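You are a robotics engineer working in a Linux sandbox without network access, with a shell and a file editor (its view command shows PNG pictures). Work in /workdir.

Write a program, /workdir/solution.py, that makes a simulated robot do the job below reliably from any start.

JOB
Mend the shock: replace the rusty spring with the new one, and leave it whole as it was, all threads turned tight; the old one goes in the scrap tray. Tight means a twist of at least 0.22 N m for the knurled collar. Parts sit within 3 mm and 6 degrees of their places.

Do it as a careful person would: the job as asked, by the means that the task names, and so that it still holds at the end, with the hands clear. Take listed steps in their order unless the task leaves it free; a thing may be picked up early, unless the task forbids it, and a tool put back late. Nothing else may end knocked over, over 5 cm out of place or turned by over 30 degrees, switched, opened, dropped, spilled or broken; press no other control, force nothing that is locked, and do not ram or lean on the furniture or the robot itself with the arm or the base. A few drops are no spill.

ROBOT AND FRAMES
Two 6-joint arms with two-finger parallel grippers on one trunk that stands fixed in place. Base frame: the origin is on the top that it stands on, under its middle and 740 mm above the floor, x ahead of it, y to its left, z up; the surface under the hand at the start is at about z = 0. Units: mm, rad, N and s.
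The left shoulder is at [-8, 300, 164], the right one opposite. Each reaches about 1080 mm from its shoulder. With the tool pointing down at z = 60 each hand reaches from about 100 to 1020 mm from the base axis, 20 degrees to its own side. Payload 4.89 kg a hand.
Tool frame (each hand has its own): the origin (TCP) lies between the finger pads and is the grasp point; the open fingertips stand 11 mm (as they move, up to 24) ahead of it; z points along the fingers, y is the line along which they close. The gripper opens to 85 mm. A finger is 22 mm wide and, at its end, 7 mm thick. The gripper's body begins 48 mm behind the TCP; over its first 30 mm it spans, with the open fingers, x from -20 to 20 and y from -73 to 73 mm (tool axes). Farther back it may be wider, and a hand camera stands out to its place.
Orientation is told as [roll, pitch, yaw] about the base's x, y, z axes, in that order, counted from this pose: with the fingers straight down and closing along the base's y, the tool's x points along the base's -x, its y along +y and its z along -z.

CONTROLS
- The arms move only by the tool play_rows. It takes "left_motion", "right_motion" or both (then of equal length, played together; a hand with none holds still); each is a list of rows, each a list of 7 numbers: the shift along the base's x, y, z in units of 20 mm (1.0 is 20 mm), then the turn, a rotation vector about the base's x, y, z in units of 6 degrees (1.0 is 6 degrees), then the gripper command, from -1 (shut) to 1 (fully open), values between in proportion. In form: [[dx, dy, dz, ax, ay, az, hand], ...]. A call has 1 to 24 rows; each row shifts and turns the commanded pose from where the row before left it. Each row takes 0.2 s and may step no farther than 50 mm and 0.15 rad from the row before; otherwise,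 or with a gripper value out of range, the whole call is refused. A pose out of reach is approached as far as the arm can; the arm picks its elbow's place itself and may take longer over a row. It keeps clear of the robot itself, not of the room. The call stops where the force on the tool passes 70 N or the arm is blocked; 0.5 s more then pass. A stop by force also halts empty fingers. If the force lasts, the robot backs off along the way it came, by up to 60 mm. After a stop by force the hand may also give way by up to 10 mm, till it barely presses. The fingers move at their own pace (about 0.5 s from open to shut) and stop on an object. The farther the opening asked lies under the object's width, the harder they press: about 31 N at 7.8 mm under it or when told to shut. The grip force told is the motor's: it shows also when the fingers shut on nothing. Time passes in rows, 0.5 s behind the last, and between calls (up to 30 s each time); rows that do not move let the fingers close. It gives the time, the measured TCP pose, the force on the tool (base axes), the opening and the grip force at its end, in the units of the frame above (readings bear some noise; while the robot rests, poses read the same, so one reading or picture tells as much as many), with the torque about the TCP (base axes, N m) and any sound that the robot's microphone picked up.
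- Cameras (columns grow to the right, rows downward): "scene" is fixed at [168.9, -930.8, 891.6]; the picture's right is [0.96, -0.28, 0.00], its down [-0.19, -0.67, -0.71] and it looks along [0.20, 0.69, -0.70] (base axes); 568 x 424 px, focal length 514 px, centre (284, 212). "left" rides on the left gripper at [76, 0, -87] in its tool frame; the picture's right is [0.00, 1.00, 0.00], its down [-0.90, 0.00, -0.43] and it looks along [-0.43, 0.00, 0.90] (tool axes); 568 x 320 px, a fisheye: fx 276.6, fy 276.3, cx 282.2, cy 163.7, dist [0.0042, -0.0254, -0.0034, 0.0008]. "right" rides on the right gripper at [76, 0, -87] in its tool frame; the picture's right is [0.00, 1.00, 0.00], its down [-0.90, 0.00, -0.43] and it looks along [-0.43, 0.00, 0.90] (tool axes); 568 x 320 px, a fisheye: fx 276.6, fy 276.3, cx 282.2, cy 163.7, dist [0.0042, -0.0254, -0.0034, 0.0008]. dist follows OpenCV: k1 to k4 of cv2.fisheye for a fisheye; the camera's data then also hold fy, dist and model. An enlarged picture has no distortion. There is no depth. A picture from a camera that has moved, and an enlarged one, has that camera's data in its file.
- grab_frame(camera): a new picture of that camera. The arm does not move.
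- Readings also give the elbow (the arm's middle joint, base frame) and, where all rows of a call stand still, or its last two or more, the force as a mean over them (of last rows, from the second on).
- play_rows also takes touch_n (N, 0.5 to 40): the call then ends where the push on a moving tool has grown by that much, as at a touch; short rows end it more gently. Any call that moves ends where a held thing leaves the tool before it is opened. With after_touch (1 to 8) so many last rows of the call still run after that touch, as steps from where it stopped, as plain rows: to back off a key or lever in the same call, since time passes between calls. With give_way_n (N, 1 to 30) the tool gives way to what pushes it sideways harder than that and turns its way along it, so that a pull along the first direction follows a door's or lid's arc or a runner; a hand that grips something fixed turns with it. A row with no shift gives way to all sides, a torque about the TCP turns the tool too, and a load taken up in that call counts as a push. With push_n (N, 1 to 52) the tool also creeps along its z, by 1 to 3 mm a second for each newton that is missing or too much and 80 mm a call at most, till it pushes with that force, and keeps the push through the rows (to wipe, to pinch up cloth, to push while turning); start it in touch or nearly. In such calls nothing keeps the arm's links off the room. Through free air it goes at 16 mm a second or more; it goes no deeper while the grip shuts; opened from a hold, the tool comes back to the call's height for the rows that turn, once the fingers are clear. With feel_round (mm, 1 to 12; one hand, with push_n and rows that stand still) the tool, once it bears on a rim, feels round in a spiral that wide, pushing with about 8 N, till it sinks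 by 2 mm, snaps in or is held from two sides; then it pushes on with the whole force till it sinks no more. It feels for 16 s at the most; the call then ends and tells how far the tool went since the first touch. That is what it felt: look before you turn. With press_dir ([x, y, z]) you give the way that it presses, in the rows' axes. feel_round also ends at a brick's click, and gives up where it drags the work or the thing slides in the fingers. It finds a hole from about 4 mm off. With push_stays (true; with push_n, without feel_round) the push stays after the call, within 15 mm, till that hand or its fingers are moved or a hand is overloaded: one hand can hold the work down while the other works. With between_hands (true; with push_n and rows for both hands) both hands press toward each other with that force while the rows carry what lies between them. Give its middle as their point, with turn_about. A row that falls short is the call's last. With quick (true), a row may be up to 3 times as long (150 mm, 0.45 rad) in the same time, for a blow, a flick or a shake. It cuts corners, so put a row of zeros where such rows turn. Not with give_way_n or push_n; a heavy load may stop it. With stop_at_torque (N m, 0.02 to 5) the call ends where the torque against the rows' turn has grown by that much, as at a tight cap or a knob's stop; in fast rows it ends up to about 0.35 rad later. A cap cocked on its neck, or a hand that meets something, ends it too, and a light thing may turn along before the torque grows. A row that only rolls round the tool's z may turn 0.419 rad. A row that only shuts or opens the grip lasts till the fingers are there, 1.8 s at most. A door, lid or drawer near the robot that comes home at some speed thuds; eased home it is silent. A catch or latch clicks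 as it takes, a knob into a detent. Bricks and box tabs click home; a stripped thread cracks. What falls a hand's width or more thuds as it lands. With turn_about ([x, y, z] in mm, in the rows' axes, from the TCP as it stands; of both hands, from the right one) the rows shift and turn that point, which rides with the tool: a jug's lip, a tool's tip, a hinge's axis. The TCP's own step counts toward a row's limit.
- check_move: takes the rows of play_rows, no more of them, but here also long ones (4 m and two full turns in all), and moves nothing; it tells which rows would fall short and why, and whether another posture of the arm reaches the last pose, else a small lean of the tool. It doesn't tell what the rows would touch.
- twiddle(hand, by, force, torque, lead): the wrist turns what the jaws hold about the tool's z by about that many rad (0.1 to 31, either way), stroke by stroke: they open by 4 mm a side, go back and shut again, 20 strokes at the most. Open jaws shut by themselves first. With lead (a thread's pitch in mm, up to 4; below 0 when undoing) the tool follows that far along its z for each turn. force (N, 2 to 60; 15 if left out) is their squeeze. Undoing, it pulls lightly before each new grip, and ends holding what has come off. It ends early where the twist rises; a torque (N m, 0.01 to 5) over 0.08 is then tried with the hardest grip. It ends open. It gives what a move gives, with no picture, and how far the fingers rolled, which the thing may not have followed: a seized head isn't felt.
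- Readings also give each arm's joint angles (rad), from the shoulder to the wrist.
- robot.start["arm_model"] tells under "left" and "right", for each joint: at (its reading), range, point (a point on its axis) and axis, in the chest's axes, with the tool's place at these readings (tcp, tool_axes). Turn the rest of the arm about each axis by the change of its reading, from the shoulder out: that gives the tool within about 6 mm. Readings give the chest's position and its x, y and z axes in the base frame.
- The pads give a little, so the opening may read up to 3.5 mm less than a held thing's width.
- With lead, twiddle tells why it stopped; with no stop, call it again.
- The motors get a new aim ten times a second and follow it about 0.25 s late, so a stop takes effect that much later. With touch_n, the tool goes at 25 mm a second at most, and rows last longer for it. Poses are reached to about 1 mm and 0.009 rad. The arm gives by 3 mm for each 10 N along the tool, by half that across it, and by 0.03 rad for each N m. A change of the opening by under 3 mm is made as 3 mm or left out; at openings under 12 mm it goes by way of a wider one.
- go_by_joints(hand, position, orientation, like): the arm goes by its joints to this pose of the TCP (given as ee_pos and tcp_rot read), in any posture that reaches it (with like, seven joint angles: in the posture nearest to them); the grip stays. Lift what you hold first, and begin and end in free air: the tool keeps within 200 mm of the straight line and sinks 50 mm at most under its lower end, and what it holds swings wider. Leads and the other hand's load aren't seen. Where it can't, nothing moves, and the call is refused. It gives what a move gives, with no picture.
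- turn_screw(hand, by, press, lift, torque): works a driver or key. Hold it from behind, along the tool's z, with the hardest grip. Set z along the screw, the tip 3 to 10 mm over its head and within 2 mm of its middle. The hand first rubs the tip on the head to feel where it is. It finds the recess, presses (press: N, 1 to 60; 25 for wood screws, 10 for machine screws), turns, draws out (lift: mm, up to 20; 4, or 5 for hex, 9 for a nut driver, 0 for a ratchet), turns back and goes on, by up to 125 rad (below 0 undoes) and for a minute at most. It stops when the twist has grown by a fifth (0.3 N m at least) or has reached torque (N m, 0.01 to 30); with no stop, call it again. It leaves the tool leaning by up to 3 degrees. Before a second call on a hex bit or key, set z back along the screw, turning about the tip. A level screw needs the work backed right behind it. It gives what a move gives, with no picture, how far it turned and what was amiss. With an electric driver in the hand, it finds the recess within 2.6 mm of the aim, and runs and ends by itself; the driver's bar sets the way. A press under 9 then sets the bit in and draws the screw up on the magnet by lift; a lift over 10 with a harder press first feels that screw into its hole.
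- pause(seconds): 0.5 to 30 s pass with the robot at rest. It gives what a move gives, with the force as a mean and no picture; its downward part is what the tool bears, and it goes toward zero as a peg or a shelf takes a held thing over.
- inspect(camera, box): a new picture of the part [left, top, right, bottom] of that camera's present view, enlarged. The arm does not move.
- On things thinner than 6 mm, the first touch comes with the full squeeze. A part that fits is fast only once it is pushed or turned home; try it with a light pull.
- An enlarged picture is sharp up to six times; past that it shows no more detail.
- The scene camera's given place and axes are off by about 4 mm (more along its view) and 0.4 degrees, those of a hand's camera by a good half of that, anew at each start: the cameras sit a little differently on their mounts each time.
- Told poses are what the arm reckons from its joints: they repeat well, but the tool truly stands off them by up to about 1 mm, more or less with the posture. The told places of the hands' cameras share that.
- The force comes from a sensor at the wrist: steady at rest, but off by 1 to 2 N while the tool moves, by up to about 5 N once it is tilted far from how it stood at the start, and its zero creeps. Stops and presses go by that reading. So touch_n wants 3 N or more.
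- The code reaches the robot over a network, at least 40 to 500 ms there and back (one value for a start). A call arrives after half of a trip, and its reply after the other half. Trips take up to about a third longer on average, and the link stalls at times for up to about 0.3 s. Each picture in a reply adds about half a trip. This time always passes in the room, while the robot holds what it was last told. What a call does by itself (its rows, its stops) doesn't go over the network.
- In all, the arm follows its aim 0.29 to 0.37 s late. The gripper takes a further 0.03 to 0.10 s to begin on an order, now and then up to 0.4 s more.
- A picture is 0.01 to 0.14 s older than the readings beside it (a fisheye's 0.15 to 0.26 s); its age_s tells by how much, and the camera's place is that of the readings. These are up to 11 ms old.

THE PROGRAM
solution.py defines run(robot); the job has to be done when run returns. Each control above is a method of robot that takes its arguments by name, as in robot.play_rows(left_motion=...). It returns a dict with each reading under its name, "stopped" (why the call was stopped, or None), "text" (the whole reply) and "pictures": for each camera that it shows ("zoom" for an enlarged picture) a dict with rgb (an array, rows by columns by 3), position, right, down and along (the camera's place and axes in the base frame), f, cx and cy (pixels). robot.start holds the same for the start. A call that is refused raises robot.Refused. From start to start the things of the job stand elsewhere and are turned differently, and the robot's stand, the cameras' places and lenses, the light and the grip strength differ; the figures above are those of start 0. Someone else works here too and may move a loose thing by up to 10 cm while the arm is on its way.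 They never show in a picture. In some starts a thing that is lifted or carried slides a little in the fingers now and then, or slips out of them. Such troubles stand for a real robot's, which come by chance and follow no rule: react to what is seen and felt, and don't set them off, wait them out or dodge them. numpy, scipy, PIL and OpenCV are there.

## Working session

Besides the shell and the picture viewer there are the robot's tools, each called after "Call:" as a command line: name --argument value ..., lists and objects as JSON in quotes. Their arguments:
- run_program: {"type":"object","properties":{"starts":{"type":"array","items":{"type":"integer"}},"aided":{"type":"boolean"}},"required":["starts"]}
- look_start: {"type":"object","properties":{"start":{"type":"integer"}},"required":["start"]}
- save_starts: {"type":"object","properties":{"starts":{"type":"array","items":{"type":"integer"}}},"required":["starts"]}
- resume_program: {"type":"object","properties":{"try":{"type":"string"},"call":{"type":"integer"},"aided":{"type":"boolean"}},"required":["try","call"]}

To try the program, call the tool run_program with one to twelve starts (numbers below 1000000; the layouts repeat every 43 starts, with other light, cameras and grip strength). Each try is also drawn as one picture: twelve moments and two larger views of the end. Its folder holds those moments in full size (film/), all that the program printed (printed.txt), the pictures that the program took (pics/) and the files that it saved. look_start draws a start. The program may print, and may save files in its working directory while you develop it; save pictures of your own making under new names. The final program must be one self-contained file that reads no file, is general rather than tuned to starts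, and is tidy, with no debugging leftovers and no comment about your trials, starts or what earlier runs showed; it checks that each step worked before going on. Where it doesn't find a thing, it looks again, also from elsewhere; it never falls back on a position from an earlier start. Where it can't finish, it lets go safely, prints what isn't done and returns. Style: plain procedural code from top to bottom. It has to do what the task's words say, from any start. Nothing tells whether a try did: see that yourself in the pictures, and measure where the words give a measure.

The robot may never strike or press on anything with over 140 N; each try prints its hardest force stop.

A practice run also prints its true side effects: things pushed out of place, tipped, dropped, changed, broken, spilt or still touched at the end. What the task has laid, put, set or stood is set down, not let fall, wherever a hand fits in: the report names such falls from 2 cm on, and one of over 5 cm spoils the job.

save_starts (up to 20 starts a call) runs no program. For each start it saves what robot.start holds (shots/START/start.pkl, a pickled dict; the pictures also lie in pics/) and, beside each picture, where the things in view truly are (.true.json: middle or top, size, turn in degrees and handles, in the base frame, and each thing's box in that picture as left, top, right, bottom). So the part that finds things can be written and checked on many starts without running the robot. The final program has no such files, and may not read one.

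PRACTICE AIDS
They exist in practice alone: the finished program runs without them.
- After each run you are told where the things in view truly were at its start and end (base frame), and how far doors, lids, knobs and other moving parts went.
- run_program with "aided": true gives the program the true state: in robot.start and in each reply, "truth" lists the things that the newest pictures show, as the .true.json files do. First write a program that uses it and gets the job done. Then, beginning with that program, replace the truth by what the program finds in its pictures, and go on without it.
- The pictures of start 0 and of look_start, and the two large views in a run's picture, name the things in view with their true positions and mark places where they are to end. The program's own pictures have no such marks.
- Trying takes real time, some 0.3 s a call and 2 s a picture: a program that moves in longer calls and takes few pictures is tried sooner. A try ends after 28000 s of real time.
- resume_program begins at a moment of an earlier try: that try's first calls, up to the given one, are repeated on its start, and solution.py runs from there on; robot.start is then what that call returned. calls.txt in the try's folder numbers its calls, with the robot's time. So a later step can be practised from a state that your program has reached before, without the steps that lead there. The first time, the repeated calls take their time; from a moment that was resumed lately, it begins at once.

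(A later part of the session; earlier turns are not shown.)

```bash
cd /workdir; cat src/c_find.py
```

```text
# ---------------------------------------------------------------- the bench as a whole

CELL = 4.0
BENCH = np.stack(np.meshgrid(np.arange(40, 860, CELL), np.arange(-620, 660, CELL), [0.0], indexing='ij'), -1)[:, :, 0]


def bench_cell(place):
    cell = np.round((place[..., :2] - BENCH[0, 0, :2]) / CELL).astype(int)
    return cell[..., 0].clip(0, BENCH.shape[0] - 1), cell[..., 1].clip(0, BENCH.shape[1] - 1)


def colour_map(views, colour, heights):
    """For each view and bench cell, how much of the column above the cell shows this colour."""
    return np.array([np.mean([sample(colour_mask(pic, colour), project(pic, BENCH + z * Z)) for z in heights], axis=0)
                     for pic in views], np.float32)


def disc(radius):
    return cv2.getStructuringElement(cv2.MORPH_ELLIPSE, (2 * int(radius / CELL) + 1,) * 2)


def disc_mean(maps, radius):
    return np.array([cv2.filter2D(m, -1, disc(radius) / disc(radius).sum()) for m in maps])


def distance_to_edge(mask):
    return cv2.distanceTransform(mask.astype(np.uint8), cv2.DIST_L2, 5).clip(0, 500) * CELL


def agreed(maps):
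    """What at least two of the views bear out."""
    return np.sqrt(np.maximum(np.sort(maps, axis=0)[-2:].prod(axis=0), 0))


def shading(pic, blur):
    """How steeply the brightness changes from pixel to pixel."""
    shade = np.log(cv2.GaussianBlur(balanced(pic)[..., 2], (0, 0), blur) + 0.1)
    return np.hypot(cv2.Sobel(shade, cv2.CV_32F, 1, 0), cv2.Sobel(shade, cv2.CV_32F, 0, 1)) / 8


def bare_bench(pic):
    """For each bench cell, how far around it this view shows nothing but plain grey."""
    hsv = balanced(pic)
    plain = (shading(pic, 0.8) < 0.045) & (hsv[..., 1] < 0.2) & (hsv[..., 2] > 0.35)
    plain = sample(cv2.erode(plain.astype(np.float32), np.ones((2, 2))), project(pic, BENCH)) > 0.5
    return distance_to_edge(np.pad(plain, 1))[1:-1, 1:-1]


def specks(pic):
    """For each bench cell, how much this view shows a small grey thing there, with plain bench around it."""
    scale = pic['f'][0] / pic['eye'][2]
    grey = cv2.erode((balanced(pic)[..., 1] < 0.3).astype(np.float32), np.ones((9, 9)))
    busy = cv2.GaussianBlur(grey * np.clip(25 * scale * shading(pic, 0.4 * scale) - 0.5, 0, 1), (0, 0), 1.5 * scale)
    busy = sample(busy, project(pic, BENCH + 10 * Z))
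    inner, middle, outer = (disc_mean([busy], radius)[0] for radius in (12, 18, 28))
    return inner + 0.75 * middle - 2.25 * outer


def survey():
    """Take pictures of the bench from several places, other ones each time."""
    hand = take_turn(MAIN)
    stations = [[(330, 380), (330, 110), (300, -60), (330, -200)], [(440, 300), (240, 120), (440, -20), (240, -240)],
                [(330, 480), (440, 150), (220, 0), (400, -150)]][state['surveys'] % 3]
    state['surveys'] += 1
    state['views'] = []
    for x, y in stations:
        travel(hand, np.array([x, y, 450.0]), facing(0, 0.3))
        state['views'].append(wide_view(hand))


def map_bench():
    """Note where the bench is bare, and how far it is to anything unknown that may be tall."""
    bare = np.sort([bare_bench(pic) for pic in state['views']], axis=0)[-2]
    _, labels, sizes, _ = cv2.connectedComponentsWithStats((bare > 8).astype(np.uint8))
    state['bare'] = bare * (labels == 1 + sizes[1:, cv2.CC_STAT_AREA].argmax())
    unknown = distance_to_edge(state['bare'] < 16) > 16
    known = [(state['shock'], 110), (state['tray'][0], 135), (state['last seen']['new spring'], 90)]
    for middle, radius in known + [(foot, 260) for foot in state['foot'].values()]:
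        unknown &= apart(BENCH, middle) > radius
    state['open'] = distance_to_edge(cv2.morphologyEx(unknown.astype(np.uint8), cv2.MORPH_OPEN, disc(45)) == 0)


def shock_guesses():
    views = state['views']
    plate = agreed(disc_mean(colour_map(views, 'blue', [6]), 50))
    collar = agreed(disc_mean(colour_map(views, 'blue', [168]), 26))
    spring = agreed(disc_mean(colour_map(views, 'rust', [65, 85, 105, 125]), 18))
    return peaks(np.cbrt(plate * collar * spring), BENCH, 0.1, 3)


def colour_guesses(name):
    part, score = PARTS[name], np.zeros(BENCH.shape[:2])
    for heights in [[10, 30, 50, 70, 88], [12, 24, 36]] if part['shape'] == 'spring' else [[8]]:
        maps = colour_map(state['views'], part['colour'], heights)
        score = np.maximum(score, agreed(disc_mean(maps, 26)) - 0.7 * agreed(disc_mean(maps, 70)))
    return peaks(score, BENCH, 0.08, 4)


def tray_in(views):
    """The middle of the scrap tray and the corners of its rim, from the view that shows the rim best."""
    trays = []
    for yellow in colour_map(views, 'yellow', [30]):
        blobs = cv2.morphologyEx((yellow > 0.5).astype(np.uint8), cv2.MORPH_CLOSE, np.ones((3, 3)))
        for contour in cv2.findContours(blobs, cv2.RETR_EXTERNAL, cv2.CHAIN_APPROX_SIMPLE)[0]:
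            box = cv2.minAreaRect(contour)
            corners = BENCH[0, 0] + CELL * np.c_[cv2.boxPoints(box)[:, ::-1], np.zeros(4)]
            trays.append((np.abs(np.sort(box[1]) * CELL - [128, 158]).max(), corners.mean(0), corners))
    trays = [tray for tray in trays if tray[0] < 24]
    return min(trays, key=lambda tray: tray[0])[1:] if trays else None


# ---------------------------------------------------------------- choosing poses that leave room

def on_shock(place):
    return bool(place[2] > 75 and apart(place, state['shock']) < 32)


def border(corners, count):
    return np.linspace(corners, np.roll(corners, -1, axis=0), count, endpoint=False, axis=1).reshape(-1, 3)


def plate(scale=1.0):
    """The corners of the plate that the shock stands on."""
    return state['shock'] + scale * PLATE_CORNERS @ rotation(state['shock yaw'] * Z).T


def depth_in(corners, place):
    """How far the place lies inside the rectangle that has these corners; below 0 if it lies outside."""
    sides = corners[[1, 3]] - corners[0]
    return (np.linalg.norm(sides, axis=1) / 2 - np.abs((place - corners.mean(0)) @ unit(sides).T)).min(-1)


def floors(place, margin):
    """The heights of the surfaces that lie within this margin of the place, the one right under it first."""
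    depths = {PLATE_TOP: depth_in(plate(), place), TRAY_FLOOR: depth_in(state['tray'][1], place)}
    depths[0.0] = -max(depths.values())
    return sorted((height for height in depths if depths[height] >= -margin), key=depths.get, reverse=True)


def obstacles(but):
    """The shock, its plate and the loose parts, as groups of upright cylinders: middles, radius, height."""
    things = [([state['shock']], 27.5, 207), (border(plate(0.92), 14), 4.5, PLATE_TOP), (plate(0.8), 7, 13)]
    for name, pose in state['lies'].items():
        if name != but and pose is not None and not on_shock(pose[0]):
            (middle, turn), shape = pose, PARTS[name]['shape']
            length, radius = {'bush': (4, 11), 'spring': (47, 26)}.get(shape, (5, 26))
            top = middle[2] + (length + 2 if upright(turn) else radius)
            things.append(([middle + t * length * turn[:, 2] for t in (-1, 0, 1)], radius, top))
    return things


def arm_balls(hand, place, turn):
    """Balls (x, y, z, radius) that enclose the arm, from the shoulder out; None if the pose is out of reach."""
    shoulder, forward = state['foot'][hand], level(middle_yaw(hand, place, turn))
    inward = SIDE[hand] * np.cross(forward, Z)
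    wrist = place - WRIST_TO_TCP * turn[:, 2]
    bend = wrist - WRIST_BEND * unit(SIDE[hand] * np.cross(inward, turn[:, 2]))
    end = bend - WRIST_OFFSET * inward
    span = np.linalg.norm(end - shoulder)
    by_trunk = apart(np.linspace(place - 50 * turn[:, 2], wrist, 4), np.zeros(2)).min() < 98
    if not 200 < span < UPPER_ARM + FOREARM - 14 or apart(wrist, shoulder) < 190 or by_trunk:
        return None
    lift = (np.arctan2(end[2] - shoulder[2], (end - shoulder) @ forward)
            + np.arccos((UPPER_ARM ** 2 + span ** 2 - FOREARM ** 2) / (2 * UPPER_ARM * span)))
    elbow, aside = shoulder + UPPER_ARM * (np.cos(lift) * forward + np.sin(lift) * Z), 138 * inward
    links = [(shoulder, shoulder + aside, 86), (shoulder + aside, elbow + aside, 62), (elbow, end, 55),
             (end, bend, 70), (bend, wrist, 55), (wrist, place - 170 * turn[:, 2], 45)]
    return np.vstack([np.c_[np.linspace(a, b, 6), np.full(6, radius)] for a, b, radius in links])


def fingertip_reach(opening):
    return np.interp(opening, [19, 50, 65, 85], [24.4, 21.0, 17.7, 11.0])


def hand_points(opening):
    """Points on the outside of the hand, in the tool's axes; the first four are the fingertips' corners."""
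    half, tip = opening / 2, fingertip_reach(opening)
    sections = (11, 5, tip), (11, 12, -5), (14, 30, -30), (11, 1, -5), (14, 10, -30)
    fingers = [(x * width, y * (half + out), z) for width, out, z in sections for x in (-1, 1) for y in (-1, 1)]
    bars = [(-20, 73, -50), (20, 73, -50), (-42, 20, -100), (-25, 45, -100), (25, 45, -100), (-45, 15, -150),
            (55, 15, -65), (80, 25, -62), (102, 22, -75), (102, 22, -112)]
    return np.array(fingers + [(x, y, z) for x, width, z in bars for y in np.linspace(-width, width, 2 + width // 7)])


def crowding(hand, name, place, turn, opening, target=None):
    """How hemmed in the arm is in this pose: 0 in the clear, 25 at a touch.

    It is infinite out of reach, or where the hand would meet the shock or reach across the tray's wall.
    """
    arm, points = arm_balls(hand, place, turn), place + hand_points(opening) @ turn.T
    if (arm is None or arm_balls(hand, at_height(place, max(place[2], HIGH)), turn) is None
            or abs(wrist_roll(hand, place, turn)) > 2.85 or points[4:, 2].min() < 5):
        return np.inf
    balls = np.r_[np.c_[points, np.zeros(len(points))], arm]
    foot = next(foot for other, foot in state['foot'].items() if other != hand)
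    folded_arm = [([foot], 85, 250), ([foot + 98 * np.array([-1, SIDE[hand], 0])], 75, 700)]
    trunk = [([np.zeros(3)], TRUNK_FOOT, 60), ([np.zeros(3)], 25, 250)]
    inside = depth_in(state['tray'][1], balls[:, :3])
    sides = [(np.sign(inside[:4].mean()) * inside - 6, 36)]
    sides += [(apart(balls[:, None], np.array(middles)).min(1) - radius, top)
              for middles, radius, top in obstacles(name) + folded_arm + trunk]
    sides += [(state['open'][bench_cell(balls)], 270)]
    gaps = []
    for beside, top in sides:
        above = balls[:, 2] - top
        gaps.append((np.where((beside > 0) & (above > 0), np.hypot(beside, above), np.maximum(beside, above))
                     - balls[:, 3]).min())
    if gaps[0] < -12 or gaps[1] < 1.5:
        return np.inf
    gaps = np.array(gaps + [(np.linalg.norm(points[:, None] - arm[:12, :3], axis=-1) - arm[:12, 3]).min()])
    weights = np.r_[0.5, 1, 0.2, 0.2, np.ones(len(gaps) - 4)]
    cost = weights @ np.maximum(25 - gaps, 0) ** 2 / 25 + 10 * np.maximum(-gaps, 0).sum()
    if target is not None:
        sight = np.linspace(place + turn @ state['lens'][hand]['eye'], target, 20)
        cost += 60 * np.any((apart(sight, state['shock']) < 45) & (sight[:, 2] < 215) & (sight[:, 2] > 50))
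    return cost


def clearest(hands, name, options, opening, target=None):
    """Of the options (place, turn, cost), the one that suits a hand best. One that failed before counts less."""
    def cost(choice):
        hand, place, turn, extra = choice
        under = place + np.array([[100, 0, 0], [0, 65, 0], [0, -65, 0]]) @ turn.T
        failed = sum(h == hand and np.linalg.norm(p - place) < 30 and np.trace(t.T @ turn) > 2.8
                     for h, p, t in state['failed'])
        return (crowding(hand, name, place, turn, opening, target) + extra + 25 * (hand != MAIN) + 60 * failed
                + 2 * abs(wrist_roll(hand, place, turn)) - np.minimum(state['bare'][bench_cell(under)], 25).sum() / 10)
    choices = [(hand, *option) for hand in hands for option in options]
    costs = [cost(choice) for choice in choices]
    if not choices or min(costs) > 900:
        raise Trouble(f'there is no room to work with the {name}')
    state['chosen'] = choices[int(np.argmin(costs))][:3]
    return state['chosen']


def approach(hand, name, place, turn, opening):
    """Travel to a pose over the bench, feeling for a touch on the way down if something may be in the way."""
    travel(hand, place, turn, feel=crowding(hand, name, place, turn, opening) > 6)


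def free_spots(name):
    """Bare spots of the bench near the shock, from which the left hand can take the part again, with their costs."""
    room = np.min([state['open'] - 40, state['bare'] + 12, -depth_in(state['tray'][1], BENCH) - 6,
                   apart(BENCH, state['shock']) - 70], axis=0)
    for middles, radius, top in obstacles(name):
        room = np.minimum(room, apart(BENCH[:, :, None], np.array(middles)).min(-1) - radius - 45 * (top > 60))
    reach = apart(BENCH, state['foot'][MAIN])
    merit = (np.minimum(room, 78) - 0.08 * apart(BENCH, state['shock']) - np.maximum(190 - BENCH[..., 0], 0)
             - np.maximum(reach - 660, 0) - np.maximum(310 - reach, 0)
             - np.maximum(310 - apart(BENCH, state['foot']['right']), 0))
    spots = []
    for spot in peaks(np.where(room > 42, merit, -50), BENCH, -50, 10, 50):
        place = spot + (PARTS[name]['on_bench'] + PARTS[name]['ahead']) * Z
        retake = min(crowding(MAIN, name, place, facing(yaw), PARTS[name]['opening']) for yaw in all_round(6))
        spots.append((spot, merit.max() - merit[bench_cell(spot)] + min(4 * retake, 80)))
    return spots


# ---------------------------------------------------------------- finding the shock, the tray and the parts

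def fit_shock(pic, guess, yaws, reach):
    poses = [(guess, rotation(yaw * Z)) for yaw in yaws]
    return best_fit(refine(pic, 'shock', place, turn, [X, Y, Z], [Z])
                    for place, turn in search(pic, 'shock', poses, lattice(X, Y, reach, 2.0), 2.0)[:3])


def measure_shock(guess):
    """Look at the shock's top from four sides. That gives its place and the camera's mounting error."""
    hand = take_turn(MAIN)
    travel(hand, at_height(guess, 300), facing(middle_yaw(hand, guess)))
    guess = at_height(guess, EYE_HEIGHT)
    place, turn, share = fit_shock(close_view(hand, guess - 15 * Z, 62), guess, all_round()[:12], 28)
    if share < 0.5:
        return False
    place, yaw = at_height(place, EYE_HEIGHT), bearing(turn[:, 0])
    equations = [np.c_[np.zeros((3, 3)), 0.1 * np.eye(3)], [[0, 0, 2, 0, 0, 0]]]
    places, turns = [np.zeros(3), [2 * EYE_HEIGHT]], []
    for angle in np.array([-0.75, -0.25, 0.25, 0.75]) * np.pi:
        travel(hand, at_height(place, LOW), facing(middle_yaw(hand, place) + angle))
        pic = close_view(hand, place - 15 * Z, 40)
        seen, turn, share = fit_shock(pic, place, [yaw], 8)
        if share > 0.55:
            equations.append(np.c_[np.eye(3), -pic['axes'].T])
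            places.append(seen)
            turns.append(wrap(bearing(turn[:, 0]) - yaw))
    if len(turns) < 3:
        return False
    solved = np.linalg.lstsq(np.vstack(equations), np.concatenate(places), rcond=None)[0]
< truncated lines 291-298 >
...tate['shock yaw'] + np.pi / 2)


def seat(name):
    """The pose of the part when it is in its place on the shock."""
    if name in BUSHES:
        return state['shock'] + BUSH_OFFSET * bush_way(name), on_side(-bush_way(name))
    return at_height(state['shock'], PARTS[name]['on_shock']), np.eye(3)


def find_tray():
    """Look at the tray from above, following it if it has been moved."""
    hand = take_turn(MAIN)
    for _ in range(4):
        travel(hand, at_height(state['tray'][0], HIGH), facing(middle_yaw(hand, state['tray'][0])))
        tray = tray_in([wide_view(hand)])
        if tray is None:
            survey()
            tray = tray_in(state['views']) or state['tray']
        elif apart(tray[0], state['tray'][0]) < 25:
            state['tray'] = tray
            return tray[0]
        state['tray'] = tray
    raise Trouble('the scrap tray was not found')


def stances(name, under):
    """The ways in which the part may rest on this point of a surface, in groups, the likeliest first."""
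    part = PARTS[name]
    lying = [on_side(level(yaw)) for yaw in all_round()]
    if part['shape'] == 'bush':
        return [[(under + part['on_bench'] * Z, turn) for turn in lying],
                [(under + 7.5 * Z, np.eye(3)), (under + 13.2 * Z, DOWN)]]
    phases = [rotation(phase * Z) for phase in all_round(12 if part['shape'] == 'spring' else 1)]
    others = [(under + part['width'] / 2 * Z, turn @ phase) for turn in lying[:12] for phase in phases[::2]]
    if part['shape'] != 'spring':
        others += [(under + (part['on_bench'] * np.cos(tilt) + 25 * np.sin(tilt)) * Z, rotation(tilt * level(yaw)))
                   for tilt, count in ((0.3, 6), (0.7, 10), (1.15, 14)) for yaw in all_round(count)]
    return [[(under + part['on_bench'] * Z, phase) for phase in phases], others]


def fit_leaning(pic, name, guess, slope):
    """Fit a spring at any tilt, as when it leans on something: first its hull to its patch of colour, then its wire."""
    mask = cv2.morphologyEx(colour_mask(pic, PARTS[name]['colour']).astype(np.uint8), cv2.MORPH_OPEN, np.ones((7, 7)))
    count, labels, sizes, _ = cv2.connectedComponentsWithStats(cv2.morphologyEx(mask, cv2.MORPH_CLOSE, np.ones((9, 9))))
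    if count < 2:
        return guess, np.eye(3), 0.0
    pixels = np.argwhere(labels == 1 + sizes[1:, cv2.CC_STAT_AREA].argmax())[:, ::-1]
    ways = np.array([level(a)[:2] for a in all_round(36)])
    outermost = pixels[(pixels @ ways.T).argmax(0)]
    ways, outermost = ways[in_frame(pic, outermost)], outermost[in_frame(pic, outermost)]
    hull = np.array([radius * level(a) + side * z * Z for a in all_round(36) for side in (-1, 1)
                     for radius, z in ((23.3, SPRING_LENGTH / 2), (24.1, SPRING_LENGTH / 2 - 5))])

    def attitude(p):
        return on_side(level(p[3] / 40)) @ rotation(-p[4] / 40 * Y)

    def miss(p):
        return np.r_[(project(pic, p[:3] + hull @ attitude(p).T) @ ways.T).max(0) - (outermost * ways).sum(1),
                     (p[:3] - guess) / 30]

    found = min((least_squares(miss, [*guess, 40 * yaw, 40 * slope], loss='soft_l1', f_scale=2, max_nfev=25)
                 for yaw in all_round(6)), key=lambda fit: fit.cost).x
    if np.linalg.norm(found[:3] - guess) > 110:
        return guess, np.eye(3), 0.0
    return best_fit(refine(pic, 'spring', found[:3], attitude(found) @ rotation(phase * Z), [X, Y, Z], [X, Y, Z])
                    for phase in all_round(12))


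def looks_like(pic, name, place, turn):
    """Whether the part's surface in this pose has the part's colour, or none if it is grey."""
    part = PARTS[name]
    around = np.array([level(a) for a in all_round()])
    if part['shape'] == 'spring':
        surface = coil(np.arange(0, COIL_TURNS, 0.05))
    elif part['shape'] == 'bush':
        surface = 6 * around
    else:
        surface = 21 * around + 4 * np.sign((pic['eye'] - place) @ turn[:, 2]) * Z
    uv = project(pic, place + surface @ turn.T)
    uv = uv[in_frame(pic, uv)]
    if len(uv) < 10:
        return False
    if part['colour']:
        return sample(colour_mask(pic, part['colour']), uv).mean() > 0.45
    return np.median(sample(balanced(pic), uv)[:, 1]) < 0.33


def is_smooth(pic, place, turn):
    """Whether the picture shows no sharp edges within a bush's outline, as print or a drawing would."""
    uv = outline(pic, 'bush', place, turn)[1]
    inner = (uv[::7, None] + uv[::5]).reshape(-1, 2) / 2
    margin = max(1.3 * pic['f'][0] / np.linalg.norm(place - pic['eye']), 3)
    inner = inner[apart(inner[:, None], uv).min(1) > margin]
    if len(inner) < 10:
        return True
    gx, gy = (sample(slope, inner) for slope in pic['slopes'])
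    return np.percentile(np.sqrt((gx ** 2 + gy ** 2).mean(-1)), 90) < 14


def fit_resting(pic, name, guess, reach):
    """The best pose of the part on the bench that the picture shows, with the share of its outline found."""
    shape, best = PARTS[name]['shape'], (guess, np.eye(3), 0.0)
    step, count = {'bush': (1.25, 12), 'spring': (2.5, 4)}.get(shape, (2.0, 4))
    if shape == 'spring':
        best = fit_leaning(pic, name, at_height(guess, 40), 0.5)
    heights = floors(guess, 0 if shape == 'spring' else reach)
    for groups in zip(*[stances(name, at_height(guess, height)) for height in heights]):
        if best[2] > (0.65 if shape == 'spring' else 0.78):
            break
        for poses in groups:
            for place, turn in search(pic, shape, poses, lattice(X, Y, reach, step), step)[:count]:
                spins = ([] if upright(turn) else [Z]) + ([turn[:, 2]] if shape == 'spring' else [])
                fit = refine(pic, shape, place, turn, [X, Y], spins)
                if fit[2] < 0.8:
                    raised = refine(pic, shape, fit[0], fit[1], [X, Y, Z], [X, Y, Z], 4.0)
                    if raised[2] > fit[2] + 0.1 and -4 < raised[0][2] - place[2] < 20:
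                        fit = raised
                floating = shape == 'bush' and not -3 < fit[0][2] - floors(fit[0], 0)[0] - 9.3 < 7
                if (fit[2] > best[2] and not floating and looks_like(pic, name, *fit[:2])
                        and (shape != 'bush' or is_smooth(pic, *fit[:2]))):
                    best = fit
    if shape == 'spring' and best[2] > 0.4 and abs(best[1][2, 2]) > 0.998:
        best = fit_wire_end(pic, best[0])
    return best


def edgewise(name, pose, eye):
    """Whether the part is a ring that shows this eye only its edge, which any straight strip resembles."""
    return name in RINGS and abs(unit(pose[0] - eye) @ pose[1][:, 2]) < 0.45


def look_for(name, guess, reach, expected=True):
    """Hover over the guess and measure the part's pose; None if it is not there.

    One good picture will do where the part is expected; otherwise two from different sides have to agree.
    """
    spring, yaws, fits, fit = PARTS[name]['shape'] == 'spring', [], [], (at_height(guess, 0), np.eye(3))
    for look in range(5):
        target, height = at_height(guess, 45 if spring else 10), 165 if spring else 125
        options = [(place, turn, rise / 8 + 40 * abs(pitch) + 40 * sum(abs(wrap(yaw - y)) < 1.0 for y in yaws)
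                    + 90 * edgewise(name, fit, place + turn @ state['lens'][MAIN]['eye']))
                   for yaw in all_round(12) for pitch in (0, 0.5, -0.5) for turn in [facing(yaw, pitch)]
                   for rise in (0, 115, 225) for place in [target - (height + rise - target[2]) * turn[:, 2]]]
        try:
            hand, place, turn = clearest(SIDE, name, options, 85 + reach, target)
        except Trouble:
            break
        take_turn(hand)
        state['opening'][hand] = 85
        approach(hand, name, place, turn, 85)
        pic = close_view(hand, target, reach + (50 if spring else 28))
        fit = fit_resting(pic, name, guess, reach)
        if fit[2] < 0.42 or (look and edgewise(name, fit, pic['eye'])):
            break
        if apart(fit[0], guess) < 12 and not edgewise(name, fit, pic['eye']):
            if expected and fit[2] > (0.68 if spring else 0.76) and (spring or right_way_up(name, fit[1])):
                return fit[:2]
            for other, yaw in zip(fits, yaws):
                if (np.linalg.norm(other[0] - fit[0]) < 4.5 and abs(other[1][:, 2] @ fit[1][:, 2]) > 0.98
                        and abs(wrap(yaw - yaw_of(turn))) > 0.9 and other[2] + fit[2] > (1.0 if spring else 1.2)):
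                    return best_fit([other, fit])[:2]
            fits.append(fit)
            yaws.append(yaw_of(turn))
        guess, reach = fit[0], 10
    if fits and best_fit(fits)[2] > (0.5 if spring else 0.7 if expected else 0.85):
        return best_fit(fits)[:2]
    return None


def fit_on_shock(pic, name):
    """The best pose of the part on the shock: in line with its seat or, for a ring, cocked on the shoulder."""
    shape, (middle, attitude) = PARTS[name]['shape'], seat(name)
    poses = [(middle, rotation(phase * Z) @ attitude) for phase in all_round(12 if shape == 'spring' else 1)]
    offsets = np.arange(-2, 8)[:, None] * bush_way(name) if name in BUSHES else np.arange(-2, 36)[:, None] * Z
    fits = [refine(pic, shape, *pose, [X, Y, Z], []) for pose in search(pic, shape, poses, offsets, 1.5)[:3]]
    if shape == 'spring':
        return fit_wire_end(pic, best_fit(fits)[0])
    if name in RINGS and best_fit(fits)[2] < 0.62:
        poses = [(at_height(middle, z), rotation(tilt * level(yaw))) for z in (160, 167, 174, 181, 188)
                 for tilt, count in ((0.2, 6), (0.42, 10), (0.65, 12)) for yaw in all_round(count)]
        fits += [refine(pic, shape, *pose, [X, Y, Z], [X, Y])
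                 for pose in search(pic, shape, poses, lattice(X, Y, 8, 2.0), 2.0)[:6]]
    return best_fit(fits)


def look_on_shock(name):
    """The pose of the part if it is on the shock, in its place or a little way out of it; else None."""
    hand, middle = take_turn(MAIN), seat(name)[0]
    yaw = bearing(-bush_way(name)) if name in BUSHES else state['shock yaw']
    for extra in (0.0, 0.6):
        state['opening'][hand] = 85
        roll = np.clip(wrist_roll(hand, middle, facing(yaw + extra)), -2.8, 2.8)
        travel(hand, at_height(middle, LOW), facing(middle_yaw(hand, middle) + roll))
        pic = close_view(hand, at_height(middle, max(middle[2], 155)), 28 if name in BUSHES else 52)
        pic['shock'] = state['shock'], rotation(state['shock yaw'] * Z)
        place, turn, share = fit_on_shock(pic, name)
        if share > 0.5 and looks_like(pic, name, place, turn):
            return place, turn
    return None


def look_for_perched(name):
    """The pose of a spring that has caught on the shock's top, seen from well above it; else None."""
    hand = take_turn(MAIN)
    for roll in (0.0, 1.5):
        state['opening'][hand] = 85
        travel(hand, at_height(state['shock'], HIGH), facing(middle_yaw(hand, state['shock']) + roll))
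        pic = close_view(hand, state['shock'], 80)
        pic['shock'] = state['shock'], rotation(state['shock yaw'] * Z)
        place, turn, share = fit_leaning(pic, name, state['shock'], 1.3)
        if share > 0.5:
            return (place, turn) if on_shock(place) and place[2] > 130 else None
    return None


def likenesses(pic, name, middle):
    """Places around the middle at which this picture shows something like the part, each with how like it is."""
    shape, offsets = PARTS[name]['shape'], lattice(X, Y, 86, 2.0)
    usual, unusual = (edge_scores(pic, shape, poses, offsets, 2.0).max(0) for poses in stances(name, middle))
    places, scores = middle + offsets, np.maximum(usual, 0.9 * unusual)
    scores *= np.where(state['open'][bench_cell(places)] > 0, 1.0, 0.6)
    if shape == 'bush':
        scores *= sample(balanced(pic), project(pic, places + 12 * Z), 1.0)[:, 1] < 0.33
    fits = [fit_resting(pic, name, place, 7) for place in peaks(scores, places, 0.2, 4, 20)]
    found = [(place, share - 0.2 * (not right_way_up(name, turn))) for place, turn, share in fits if share > 0.5]
    if shape == 'bush':
        scores = specks(pic)
        found += [(place, scores[bench_cell(place)] + 0.1) for place in peaks(scores, BENCH, 0.3, 3, 20)]
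    others = [pose[0] for other, pose in state['lies'].items() if other != name and pose and not on_shock(pose[0])]
    return [(place, merit) for place, merit in found
            if apart(place, np.zeros(2)) > TRUNK_FOOT and all(apart(place, other) > 16 for other in others)]


def sweep_guesses(name):
    """Go over the bench patch by patch, the nearest first, and yield places that look like the part.

    Weak likenesses, and those that lie in what the bench held from the start, come last.
    """
    start, doubtful, tried = at_height(state['last seen'][name], 0), [], []
    patches = [p for p in start + lattice(X, Y, 850, 170.0) if 30 < p[0] < 720 and abs(p[1]) < 620]
    yaw = (0.0, np.pi / 2, -np.pi / 2)[state['sweeps'] % 3]
    state['sweeps'] += 1
    for patch in sorted(patches, key=lambda p: apart(p, start)):
        hand = take_turn(MAIN)
        out = at_height(np.maximum(patch, [220, -600, 0]) - state['foot'][hand], 0)
        over = state['foot'][hand] + unit(out) * np.clip(np.linalg.norm(out), 300, 760)
        state['opening'][hand] = 85
        travel(hand, at_height(over, HIGH), facing(yaw))
        guesses = [guess for middle in patch + 58 * np.array([X + Y, X - Y, Y - X, -X - Y])
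                   for guess in likenesses(close_view(hand, middle, 80), name, middle)]
        for place, merit in sorted(guesses, key=lambda guess: -guess[1]):
            if state['open'][bench_cell(place)] > 0 and merit > 0.52 and all(apart(place, p) > 10 for p in tried):
                tried.append(place)
                yield place
            else:
                doubtful.append((place, merit))
    if doubtful:
        places, merits = map(np.array, zip(*doubtful))
        yield from peaks(merits, places, 0, 8, 12)


def sightings(name):
    """Look for the part where it was last seen, then on the shock, then all over the bench."""
    part, last = PARTS[name], state['last seen'][name]
    if last[2] < 75:
        yield look_for(name, last, 22)
    elif apart(last, state['shock']) < 60:
        yield (look_for_perched(name) if part['shape'] == 'spring' else None) or look_on_shock(name)
    for _ in range(2 if part['colour'] else 0):
        survey()
        for guess in sorted(colour_guesses(name), key=lambda guess: apart(guess, last) > 130):
            yield look_for(name, guess, 35, expected=part['shape'] == 'spring')
    if part['shape'] != 'spring':
        for guess in sweep_guesses(name):
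            yield look_for(name, guess, 12, expected=False)


def find(name):
    """Measure where the part is now."""
    forget(name)
    for pose in sightings(name):
        if pose is not None:
            state['lies'][name] = pose
            return pose
    raise Trouble(f'the {name} was not found')


def where(name):
    return state['lies'][name] or find(name)
```

```bash
cd /workdir; sed -n 288,300p src/c_find.py; sed -n 1,330p src/d_steps.py
```

```text
    if len(turns) < 3:
        return False
    solved = np.linalg.lstsq(np.vstack(equations), np.concatenate(places), rcond=None)[0]
    state['shock'], state['mount'][hand] = solved[:3], state['mount'][hand] + solved[3:]
    state['shock yaw'] = wrap(2 * (yaw + np.median(turns))) / 2
    return True


def bush_way(name):
    """The direction from the eye out along this bush."""
    return PARTS[name]['side'] * level(state['shock yaw'] + np.pi / 2)




# ---------------------------------------------------------------- holding and setting down

def over_shock(hand):
    return apart(tcp(hand), state['shock']) < 12


def reach_down(hand, place, turn, opening, depth, back_off=2.0):
    """Bring the open fingers down round a thing, feeling for a touch over the last stretch."""
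    above = place + depth * Z
    if apart(aim(hand), place) > 25 or aim(hand)[2] > above[2] + 100:
        state['opening'][hand] = opening
    travel(hand, above + 25 * Z, turn)
    if abs(jaw_gap(hand) - opening) > 3:
        jaws(hand, opening)
    settle(hand, above, turn)
    if go(hand, place, step=2.0, touch_n=5):
        if tcp(hand)[2] > place[2] + 6:
            raise Trouble('the fingers met something on their way down')
        place = at_height(place, tcp(hand)[2] + back_off)
    settle(hand, place, turn)


def grip(hand, name, width=None):
    jaws(hand, 0)
    if abs(jaw_gap(hand) - (width or PARTS[name]['width'])) > 3.5:
        raise Trouble(f'the fingers missed the {name}')


def note_hold(hand, name, middle, attitude):
    """Note that the hand holds the part, which has this pose."""
    turn = tool_axes(hand)
    offset, attitude = (middle - tcp(hand)) @ turn, turn.T @ attitude
    state['held'][hand], state['lies'][name] = name, None
    state['in hand'] = offset if abs(attitude[1, 2]) > 0.7 else offset * [1, 0, 1], attitude


def held_pose(hand):
    offset, attitude = state['in hand']
    return tcp(hand) + tool_axes(hand) @ offset, tool_axes(hand) @ attitude


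def check_hold(hand):
    """See how the part sits in the fingers now; it may have slid or swung. False if it is not seen."""
    name, (middle, attitude) = state['held'][hand], held_pose(hand)
    shape, (across, between, along) = PARTS[name]['shape'], tool_axes(hand).T
    pivot = tcp(hand) + 16 * along
    pic = close_view(hand, (pivot + middle) / 2, {'bush': 26, 'spring': 50}.get(shape, 38))
    best = refine(pic, shape, middle, attitude, [across, between, along], [between], 2.0)
    if best[2] < 0.7:
        others = {'bush': [np.eye(3), DOWN], 'spring': [rotation(a * Z) for a in all_round(6)]}.get(shape, [np.eye(3)])
        poses = [(pivot + swing @ (middle - pivot), swing @ attitude @ other)
                 for a in np.radians(np.arange(-36, 37, 6)) for swing in [rotation(a * between)] for other in others]
        for place, turn in search(pic, shape, poses, lattice(across, along, 12, 1.5), 1.5)[:5]:
            spins = [between] + [turn[:, 2]] * (shape == 'spring')
            fit = refine(pic, shape, place, turn, [across, between, along], spins, 2.0)
            if fit[2] > best[2] + 0.07:
                best = fit
    if best[2] > 0.38:
        note_hold(hand, name, *best[:2])
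    return best[2] > 0.38


def resting_pitch(name):
    """The pitch of the hand at which the held part is the right way up: a bush lies, the others stand."""
    x, y, z = state['in hand'][1][:, 2]
    return 0.0 if abs(y) > 0.7 else wrap(2 * (np.arctan2(z, x) if name in BUSHES else -np.arctan2(x, z))) / 2


def leave(hand):
    """Note that the held part now rests where it is."""
    name = state['held'][hand]
    state['lies'][name], state['held'][hand] = held_pose(hand), None
    state['last seen'][name] = state['lies'][name][0]
    state['fallen'].discard(name)


def release(hand):
    _, opening = jaw_widths(state['held'][hand], state['in hand'][1])
    leave(hand)
    jaws(hand, opening)
    go(hand, aim(hand) + 45 * Z, step=20)


def lower_until_touch(hand, expected):
    """Lower the hand until what it holds, or else a fingertip, bears on something; slowly near the expected height."""
    if not go(hand, at_height(aim(hand), expected + 6), step=2.5, touch_n=4):
        go(hand, at_height(aim(hand), min(expected - 14, 15)), step=1.0, touch_n=4)


def set_down(hand, spots, floor=0.0, tipped=False):
    """Set the held part on one of the spots: the right way up, or tipped if asked or if the hand cannot right it."""
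    name = state['held'][hand]
    part, spring = PARTS[name], PARTS[name]['shape'] == 'spring'
    for _ in range(1 + spring):
        check_hold(hand)
        wanted, height = resting_pitch(name), floor + part['on_bench']
        if tipped or abs(wanted) > 1.3 or abs(state['in hand'][1][1, 2]) > 0.7:
            wanted, height = wanted - np.sign(wanted) * np.pi / 2, floor + part['width'] / 2
        pitch = np.clip(wanted, -1.05 if spring else -0.62, 1.1)
        options = [(at_height(spot, height) - turn @ state['in hand'][0], turn, cost)
                   for spot, cost in spots for turn in [facing(yaw, pitch) for yaw in all_round()]]
        _, place, turn = clearest([hand], name, options, part['opening'])
        approach(hand, name, place + 38 * Z, turn, part['width'])
        spots = [(place + turn @ state['in hand'][0], 0.0)]
    expected = max(place[2], floor + fingertip_reach(jaw_gap(hand)) * np.cos(pitch))
    lower_until_touch(hand, expected)
    if tcp(hand)[2] > expected + 12 + 25 * abs(wanted - pitch):
        state['bare'][apart(BENCH, place) < 40] = 0
        raise Trouble(f'the {name} met something on its way down')
    release(hand)


def lay_aside(hand):
    set_down(hand, free_spots(state['held'][hand]))


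def draw_off(hand):
    """Take the held part up and clear; a bush that is in the eye comes out sideways first."""
    name, middle = state['held'][hand], held_pose(hand)[0]
    if name in BUSHES and np.linalg.norm(middle - state['shock']) < 30:
        go(hand, aim(hand) + bush_way(name) * (BUSH_OFFSET + 20 - (middle - state['shock']) @ bush_way(name)), step=3)
    go(hand, aim(hand) + 12 * Z, step=4)
    go(hand, at_height(aim(hand), max(aim(hand)[2], HIGH if PARTS[name]['shape'] == 'spring' else LOW)), step=15)


def make_safe():
    """After a step has failed: set down what a hand holds, open the jaws and take the hands up."""
    for hand in sorted(state['at work']):
        for tries_left in range(4, -1, -1):
            try:
                if state['held'][hand] and tries_left:
                    draw_off(hand)
                    lay_aside(hand)
                elif state['held'][hand]:
                    lower_until_touch(hand, min(aim(hand)[2] - 6, 110))
                    release(hand)
                elif jaw_gap(hand) > 8 and state['opening'][hand] == 0:
                    jaws(hand, min(jaw_gap(hand) + 16, 85))
                go(hand, at_height(aim(hand), max(aim(hand)[2], LOW)), step=20)
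                break
            except Trouble as trouble:
                print(f'While making safe: {trouble}.')
                state['failed'].append(state['chosen'])


# ---------------------------------------------------------------- taking parts from the bench

def wire_grasps(middle, attitude):
    """Grasps of a lying spring that need no room beside it: the fingers reach into its gaps and pinch two turns."""
    turns, options = np.arange(-1, 0, 0.01) + COIL_TURNS / 2, []
    for lean in (0.0, 0.3, -0.3):
        first = turns[(coil(turns) @ attitude.T @ rotation(lean * attitude[:, 2]) @ Z).argmax()]
        inward = -attitude @ unit(coil(first) * [1, 1, 0])
        along = attitude @ unit(coil(first + 0.01) - coil(first - 0.01))
        place = middle + attitude @ (coil(first) + coil(first + 1)) / 2 - 16.5 * inward
        options += [(place, np.c_[way, np.cross(inward, way), inward], 45 + 20 * abs(lean)) for way in (along, -along)]
    return options


def top_grasps(name, target, yaw, cost):
    """Grasps of a part that is the right way up: straight down, or leaning away from what is in the way."""
    part, options = PARTS[name], []
    tip = fingertip_reach(part['width'])
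    for pitch in (0.0, 0.3, -0.3, 0.55, -0.55):
        turn = facing(yaw, pitch)
        place = target + (part['ahead'] - tip + 4 * abs(np.sin(pitch))) * Z - turn @ [-7 * np.sign(pitch), 0, tip]
        options.append((place, turn, cost + (12 + 15 * abs(pitch) if pitch else 0)))
    return options


def bush_grasps(name, middle, attitude):
    """A lying bush is taken across or end to end, and a standing one aslant, to be laid flat.

    One that rests against something is taken with the edge of the pads, to be moved to where there is room.
    """
    axis = attitude[:, 2]
    if upright(attitude):
        above = middle + (18 if axis[2] > 0 else 12.3) * Z
        options = [(above + 14 * level(yaw), facing(yaw, 0.96), 0.0) for yaw in all_round()]
    else:
        above = middle + PARTS[name]['ahead'] * Z
        options = [option for yaw, (shift, cost) in zip(bearing(axis) + all_round(4), [(-5.5, 0), (2.8, 20)] * 2)
                   for option in top_grasps(name, middle + shift * axis, yaw, cost)]
    return options + [(above + aside * level(yaw), facing(yaw), 35 + 30 * abs(np.prod(axis @ facing(yaw)[:, :2])))
                      for yaw in all_round() for aside in (7, -7)]


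def grasps(name, middle, attitude):
    """The poses (place, turn, cost) in which the part can be taken.

    One that is the wrong way up is taken aslant, to be righted, or else straight, to be moved to where there is room.
    """
    spring, axis, options = PARTS[name]['shape'] == 'spring', attitude[:, 2], []
    if name in BUSHES:
        return bush_grasps(name, middle, attitude)
    if upright(attitude):
        for yaw in all_round():
            roll = wrist_roll(MAIN, state['shock'], facing(spring_yaw(facing(yaw).T @ attitude)))
            cost = 60 * abs(facing(yaw)[:, 1] @ axis) + 12 * (name == 'new spring' and abs(roll) > 2.6)
            options += top_grasps(name, middle, yaw, cost)
        return options
    for yaw in bearing(axis) + all_round(2):
        for pitch in (-0.55, 0, 0.55, 0.8, 1.05) if spring else (-0.55, 0, 1.0):
            turn = facing(yaw, pitch)
            if spring:
                place = middle + 20 * axis * np.sign(pitch * axis @ level(yaw)) - 12 * turn[:, 2]
            else:
                place = middle - turn @ [np.sign(pitch) * 6, 0, 18]
            options.append((place, turn, 10 * abs(pitch - 0.8) + 35 * (pitch == 0)))
    return options + (wire_grasps(middle, attitude) if spring and abs(axis[2]) < 0.12 else [])


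def spring_yaw(attitude):
    """The yaw at which a spring that has this attitude in the hand is turned as the old one was."""
    return state['wire end'] - bearing(DOWN @ attitude[:, 0])


def take_from_bench(name, suits=lambda turn: True):
    part, (middle, attitude) = PARTS[name], where(name)
    options = [option for option in grasps(name, middle, attitude) if suits(option[1])]
    hand, place, turn = clearest(SIDE, name, options, part['opening'])
    width, opening = jaw_widths(name, turn.T @ attitude)
    take_turn(hand)
    state['opening'][hand] = part['opening']
    approach(hand, name, place + 55 * Z, turn, part['opening'])
    pic = close_view(hand, middle, {'bush': 26, 'spring': 60}.get(part['shape'], 40))
    seen, _, share = refine(pic, part['shape'], middle, attitude, [X, Y], [], 4.0)
    if share < 0.3:
        raise Trouble(f'the {name} is no longer where it was')
    shift = (seen - middle) * (share > 0.6)
    reach_down(hand, place + shift, turn, opening, max(24, 62 - place[2]), 0.0 if width == TWO_TURNS_WIDTH else 2.0)
    grip(hand, name, width)
    note_hold(hand, name, middle + shift, attitude)
    outward = at_height(middle - state['shock'], 0)
    go(hand, aim(hand) + 12 * Z + unit(outward) * max(35 + part['width'] / 2 - np.linalg.norm(outward), 0), step=4)
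    go(hand, aim(hand) + 45 * Z, step=15)
    return hand


def turn_over(name):
    """Turn a ring over on the bench: tip it onto its edge, then take it from what was its underside."""
    find(name)
    hand = take_from_bench(name, lambda turn: turn[2, 0] < -0.5)
    set_down(hand, free_spots(name), tipped=True)
    top = level(yaw_of(tool_axes(hand)))
    find(name)
    lay_aside(take_from_bench(name, lambda turn: turn[:, 2] @ top > 0.3))


# ---------------------------------------------------------------- taking parts from the shock

def seated(name):
    place, turn = where(name)
    middle, attitude = seat(name)
    return (np.linalg.norm(place - middle) < (6 if PARTS[name]['shape'] == 'spring' else 3.5)
            and abs(turn[:, 2] @ attitude[:, 2]) > 0.95)


def wind_back(height, roll):
    """With open jaws round the collar at this height, bring the wrist to this roll."""
    collar = PARTS['collar']
    place = at_height(state['shock'], height + collar['ahead'])
    turn = facing(middle_yaw(MAIN, place) + roll)
    if over_shock(MAIN) and aim(MAIN)[2] < place[2] + 10:
        jaws(MAIN, collar['opening'])
        spin(MAIN, swing_to(MAIN, place, turn))
        settle(MAIN, place, turn)
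    else:
        reach_down(MAIN, place, turn, collar['opening'], 14)


def comes_away():
    """Try a light pull on what the jaws hold. If it stays, the hand goes back."""
    place, before = aim(MAIN), tcp(MAIN)[2]
    go(MAIN, place + 4 * Z, step=2)
    if tcp(MAIN)[2] > before + 2.2:
        return True
    go(MAIN, place)
    return False


def unscrew_collar(height):
    """Turn the collar up its thread, stroke by stroke, until it comes away in the fingers."""
    top = PARTS['collar']['on_shock'] + THREAD_ANGLE * THREAD_LEAD + 0.4
    for _ in range(14):
        wind_back(height, -2.7)
        grip(MAIN, 'collar')
        spin(MAIN, 5.4, 5.4 * THREAD_LEAD)
        height = min(height + 5.4 * THREAD_LEAD, top)
        if height > top - 2.2 and comes_away():
            note_hold(MAIN, 'collar', tcp(MAIN) - PARTS['collar']['ahead'] * Z, np.eye(3))
            return
    raise Trouble('the collar does not come off')


def take_from_shock(name):
    part, (middle, attitude) = PARTS[name], where(name)
    take_turn(MAIN)
    if seated(name):
        middle = seat(name)[0]
    axis = attitude[:, 2] * np.sign(attitude[2, 2])
    cocked = name not in BUSHES and axis[2] < 0.99
    if name == 'collar' and middle[2] < 179 and not cocked:
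        unscrew_collar(middle[2])
    else:
        place, yaw = middle + part['ahead'] * Z, state['shock yaw']
        if name in BUSHES:
            place, yaw = place + 5.8 * bush_way(name), bearing(-bush_way(name))
        if cocked:
            place, yaw = middle + (part['ahead'] - 18) * axis + 18 * Z, bearing(axis)
        if abs(wrist_roll(MAIN, place, facing(yaw))) > 2.85:
            yaw += np.pi
        reach_down(MAIN, place, facing(yaw), part['opening'], 24 if name in BUSHES else 16)
        grip(MAIN, name)
        note_hold(MAIN, name, middle, attitude)
        if cocked and name in RINGS:
            go(MAIN, at_height(state['shock'], place[2] + 8), step=2)
    draw_off(MAIN)
    return MAIN


def take(name):
    """Take the part from wherever it is. Gives the hand that holds it."""
    if state['lies'][name] is None or not on_shock(where(name)[0]):
        find(name)
    if on_shock(where(name)[0]):
        return take_from_shock(name)
    if depth_in(state['tray'][1], where(name)[0]) > -60:
```

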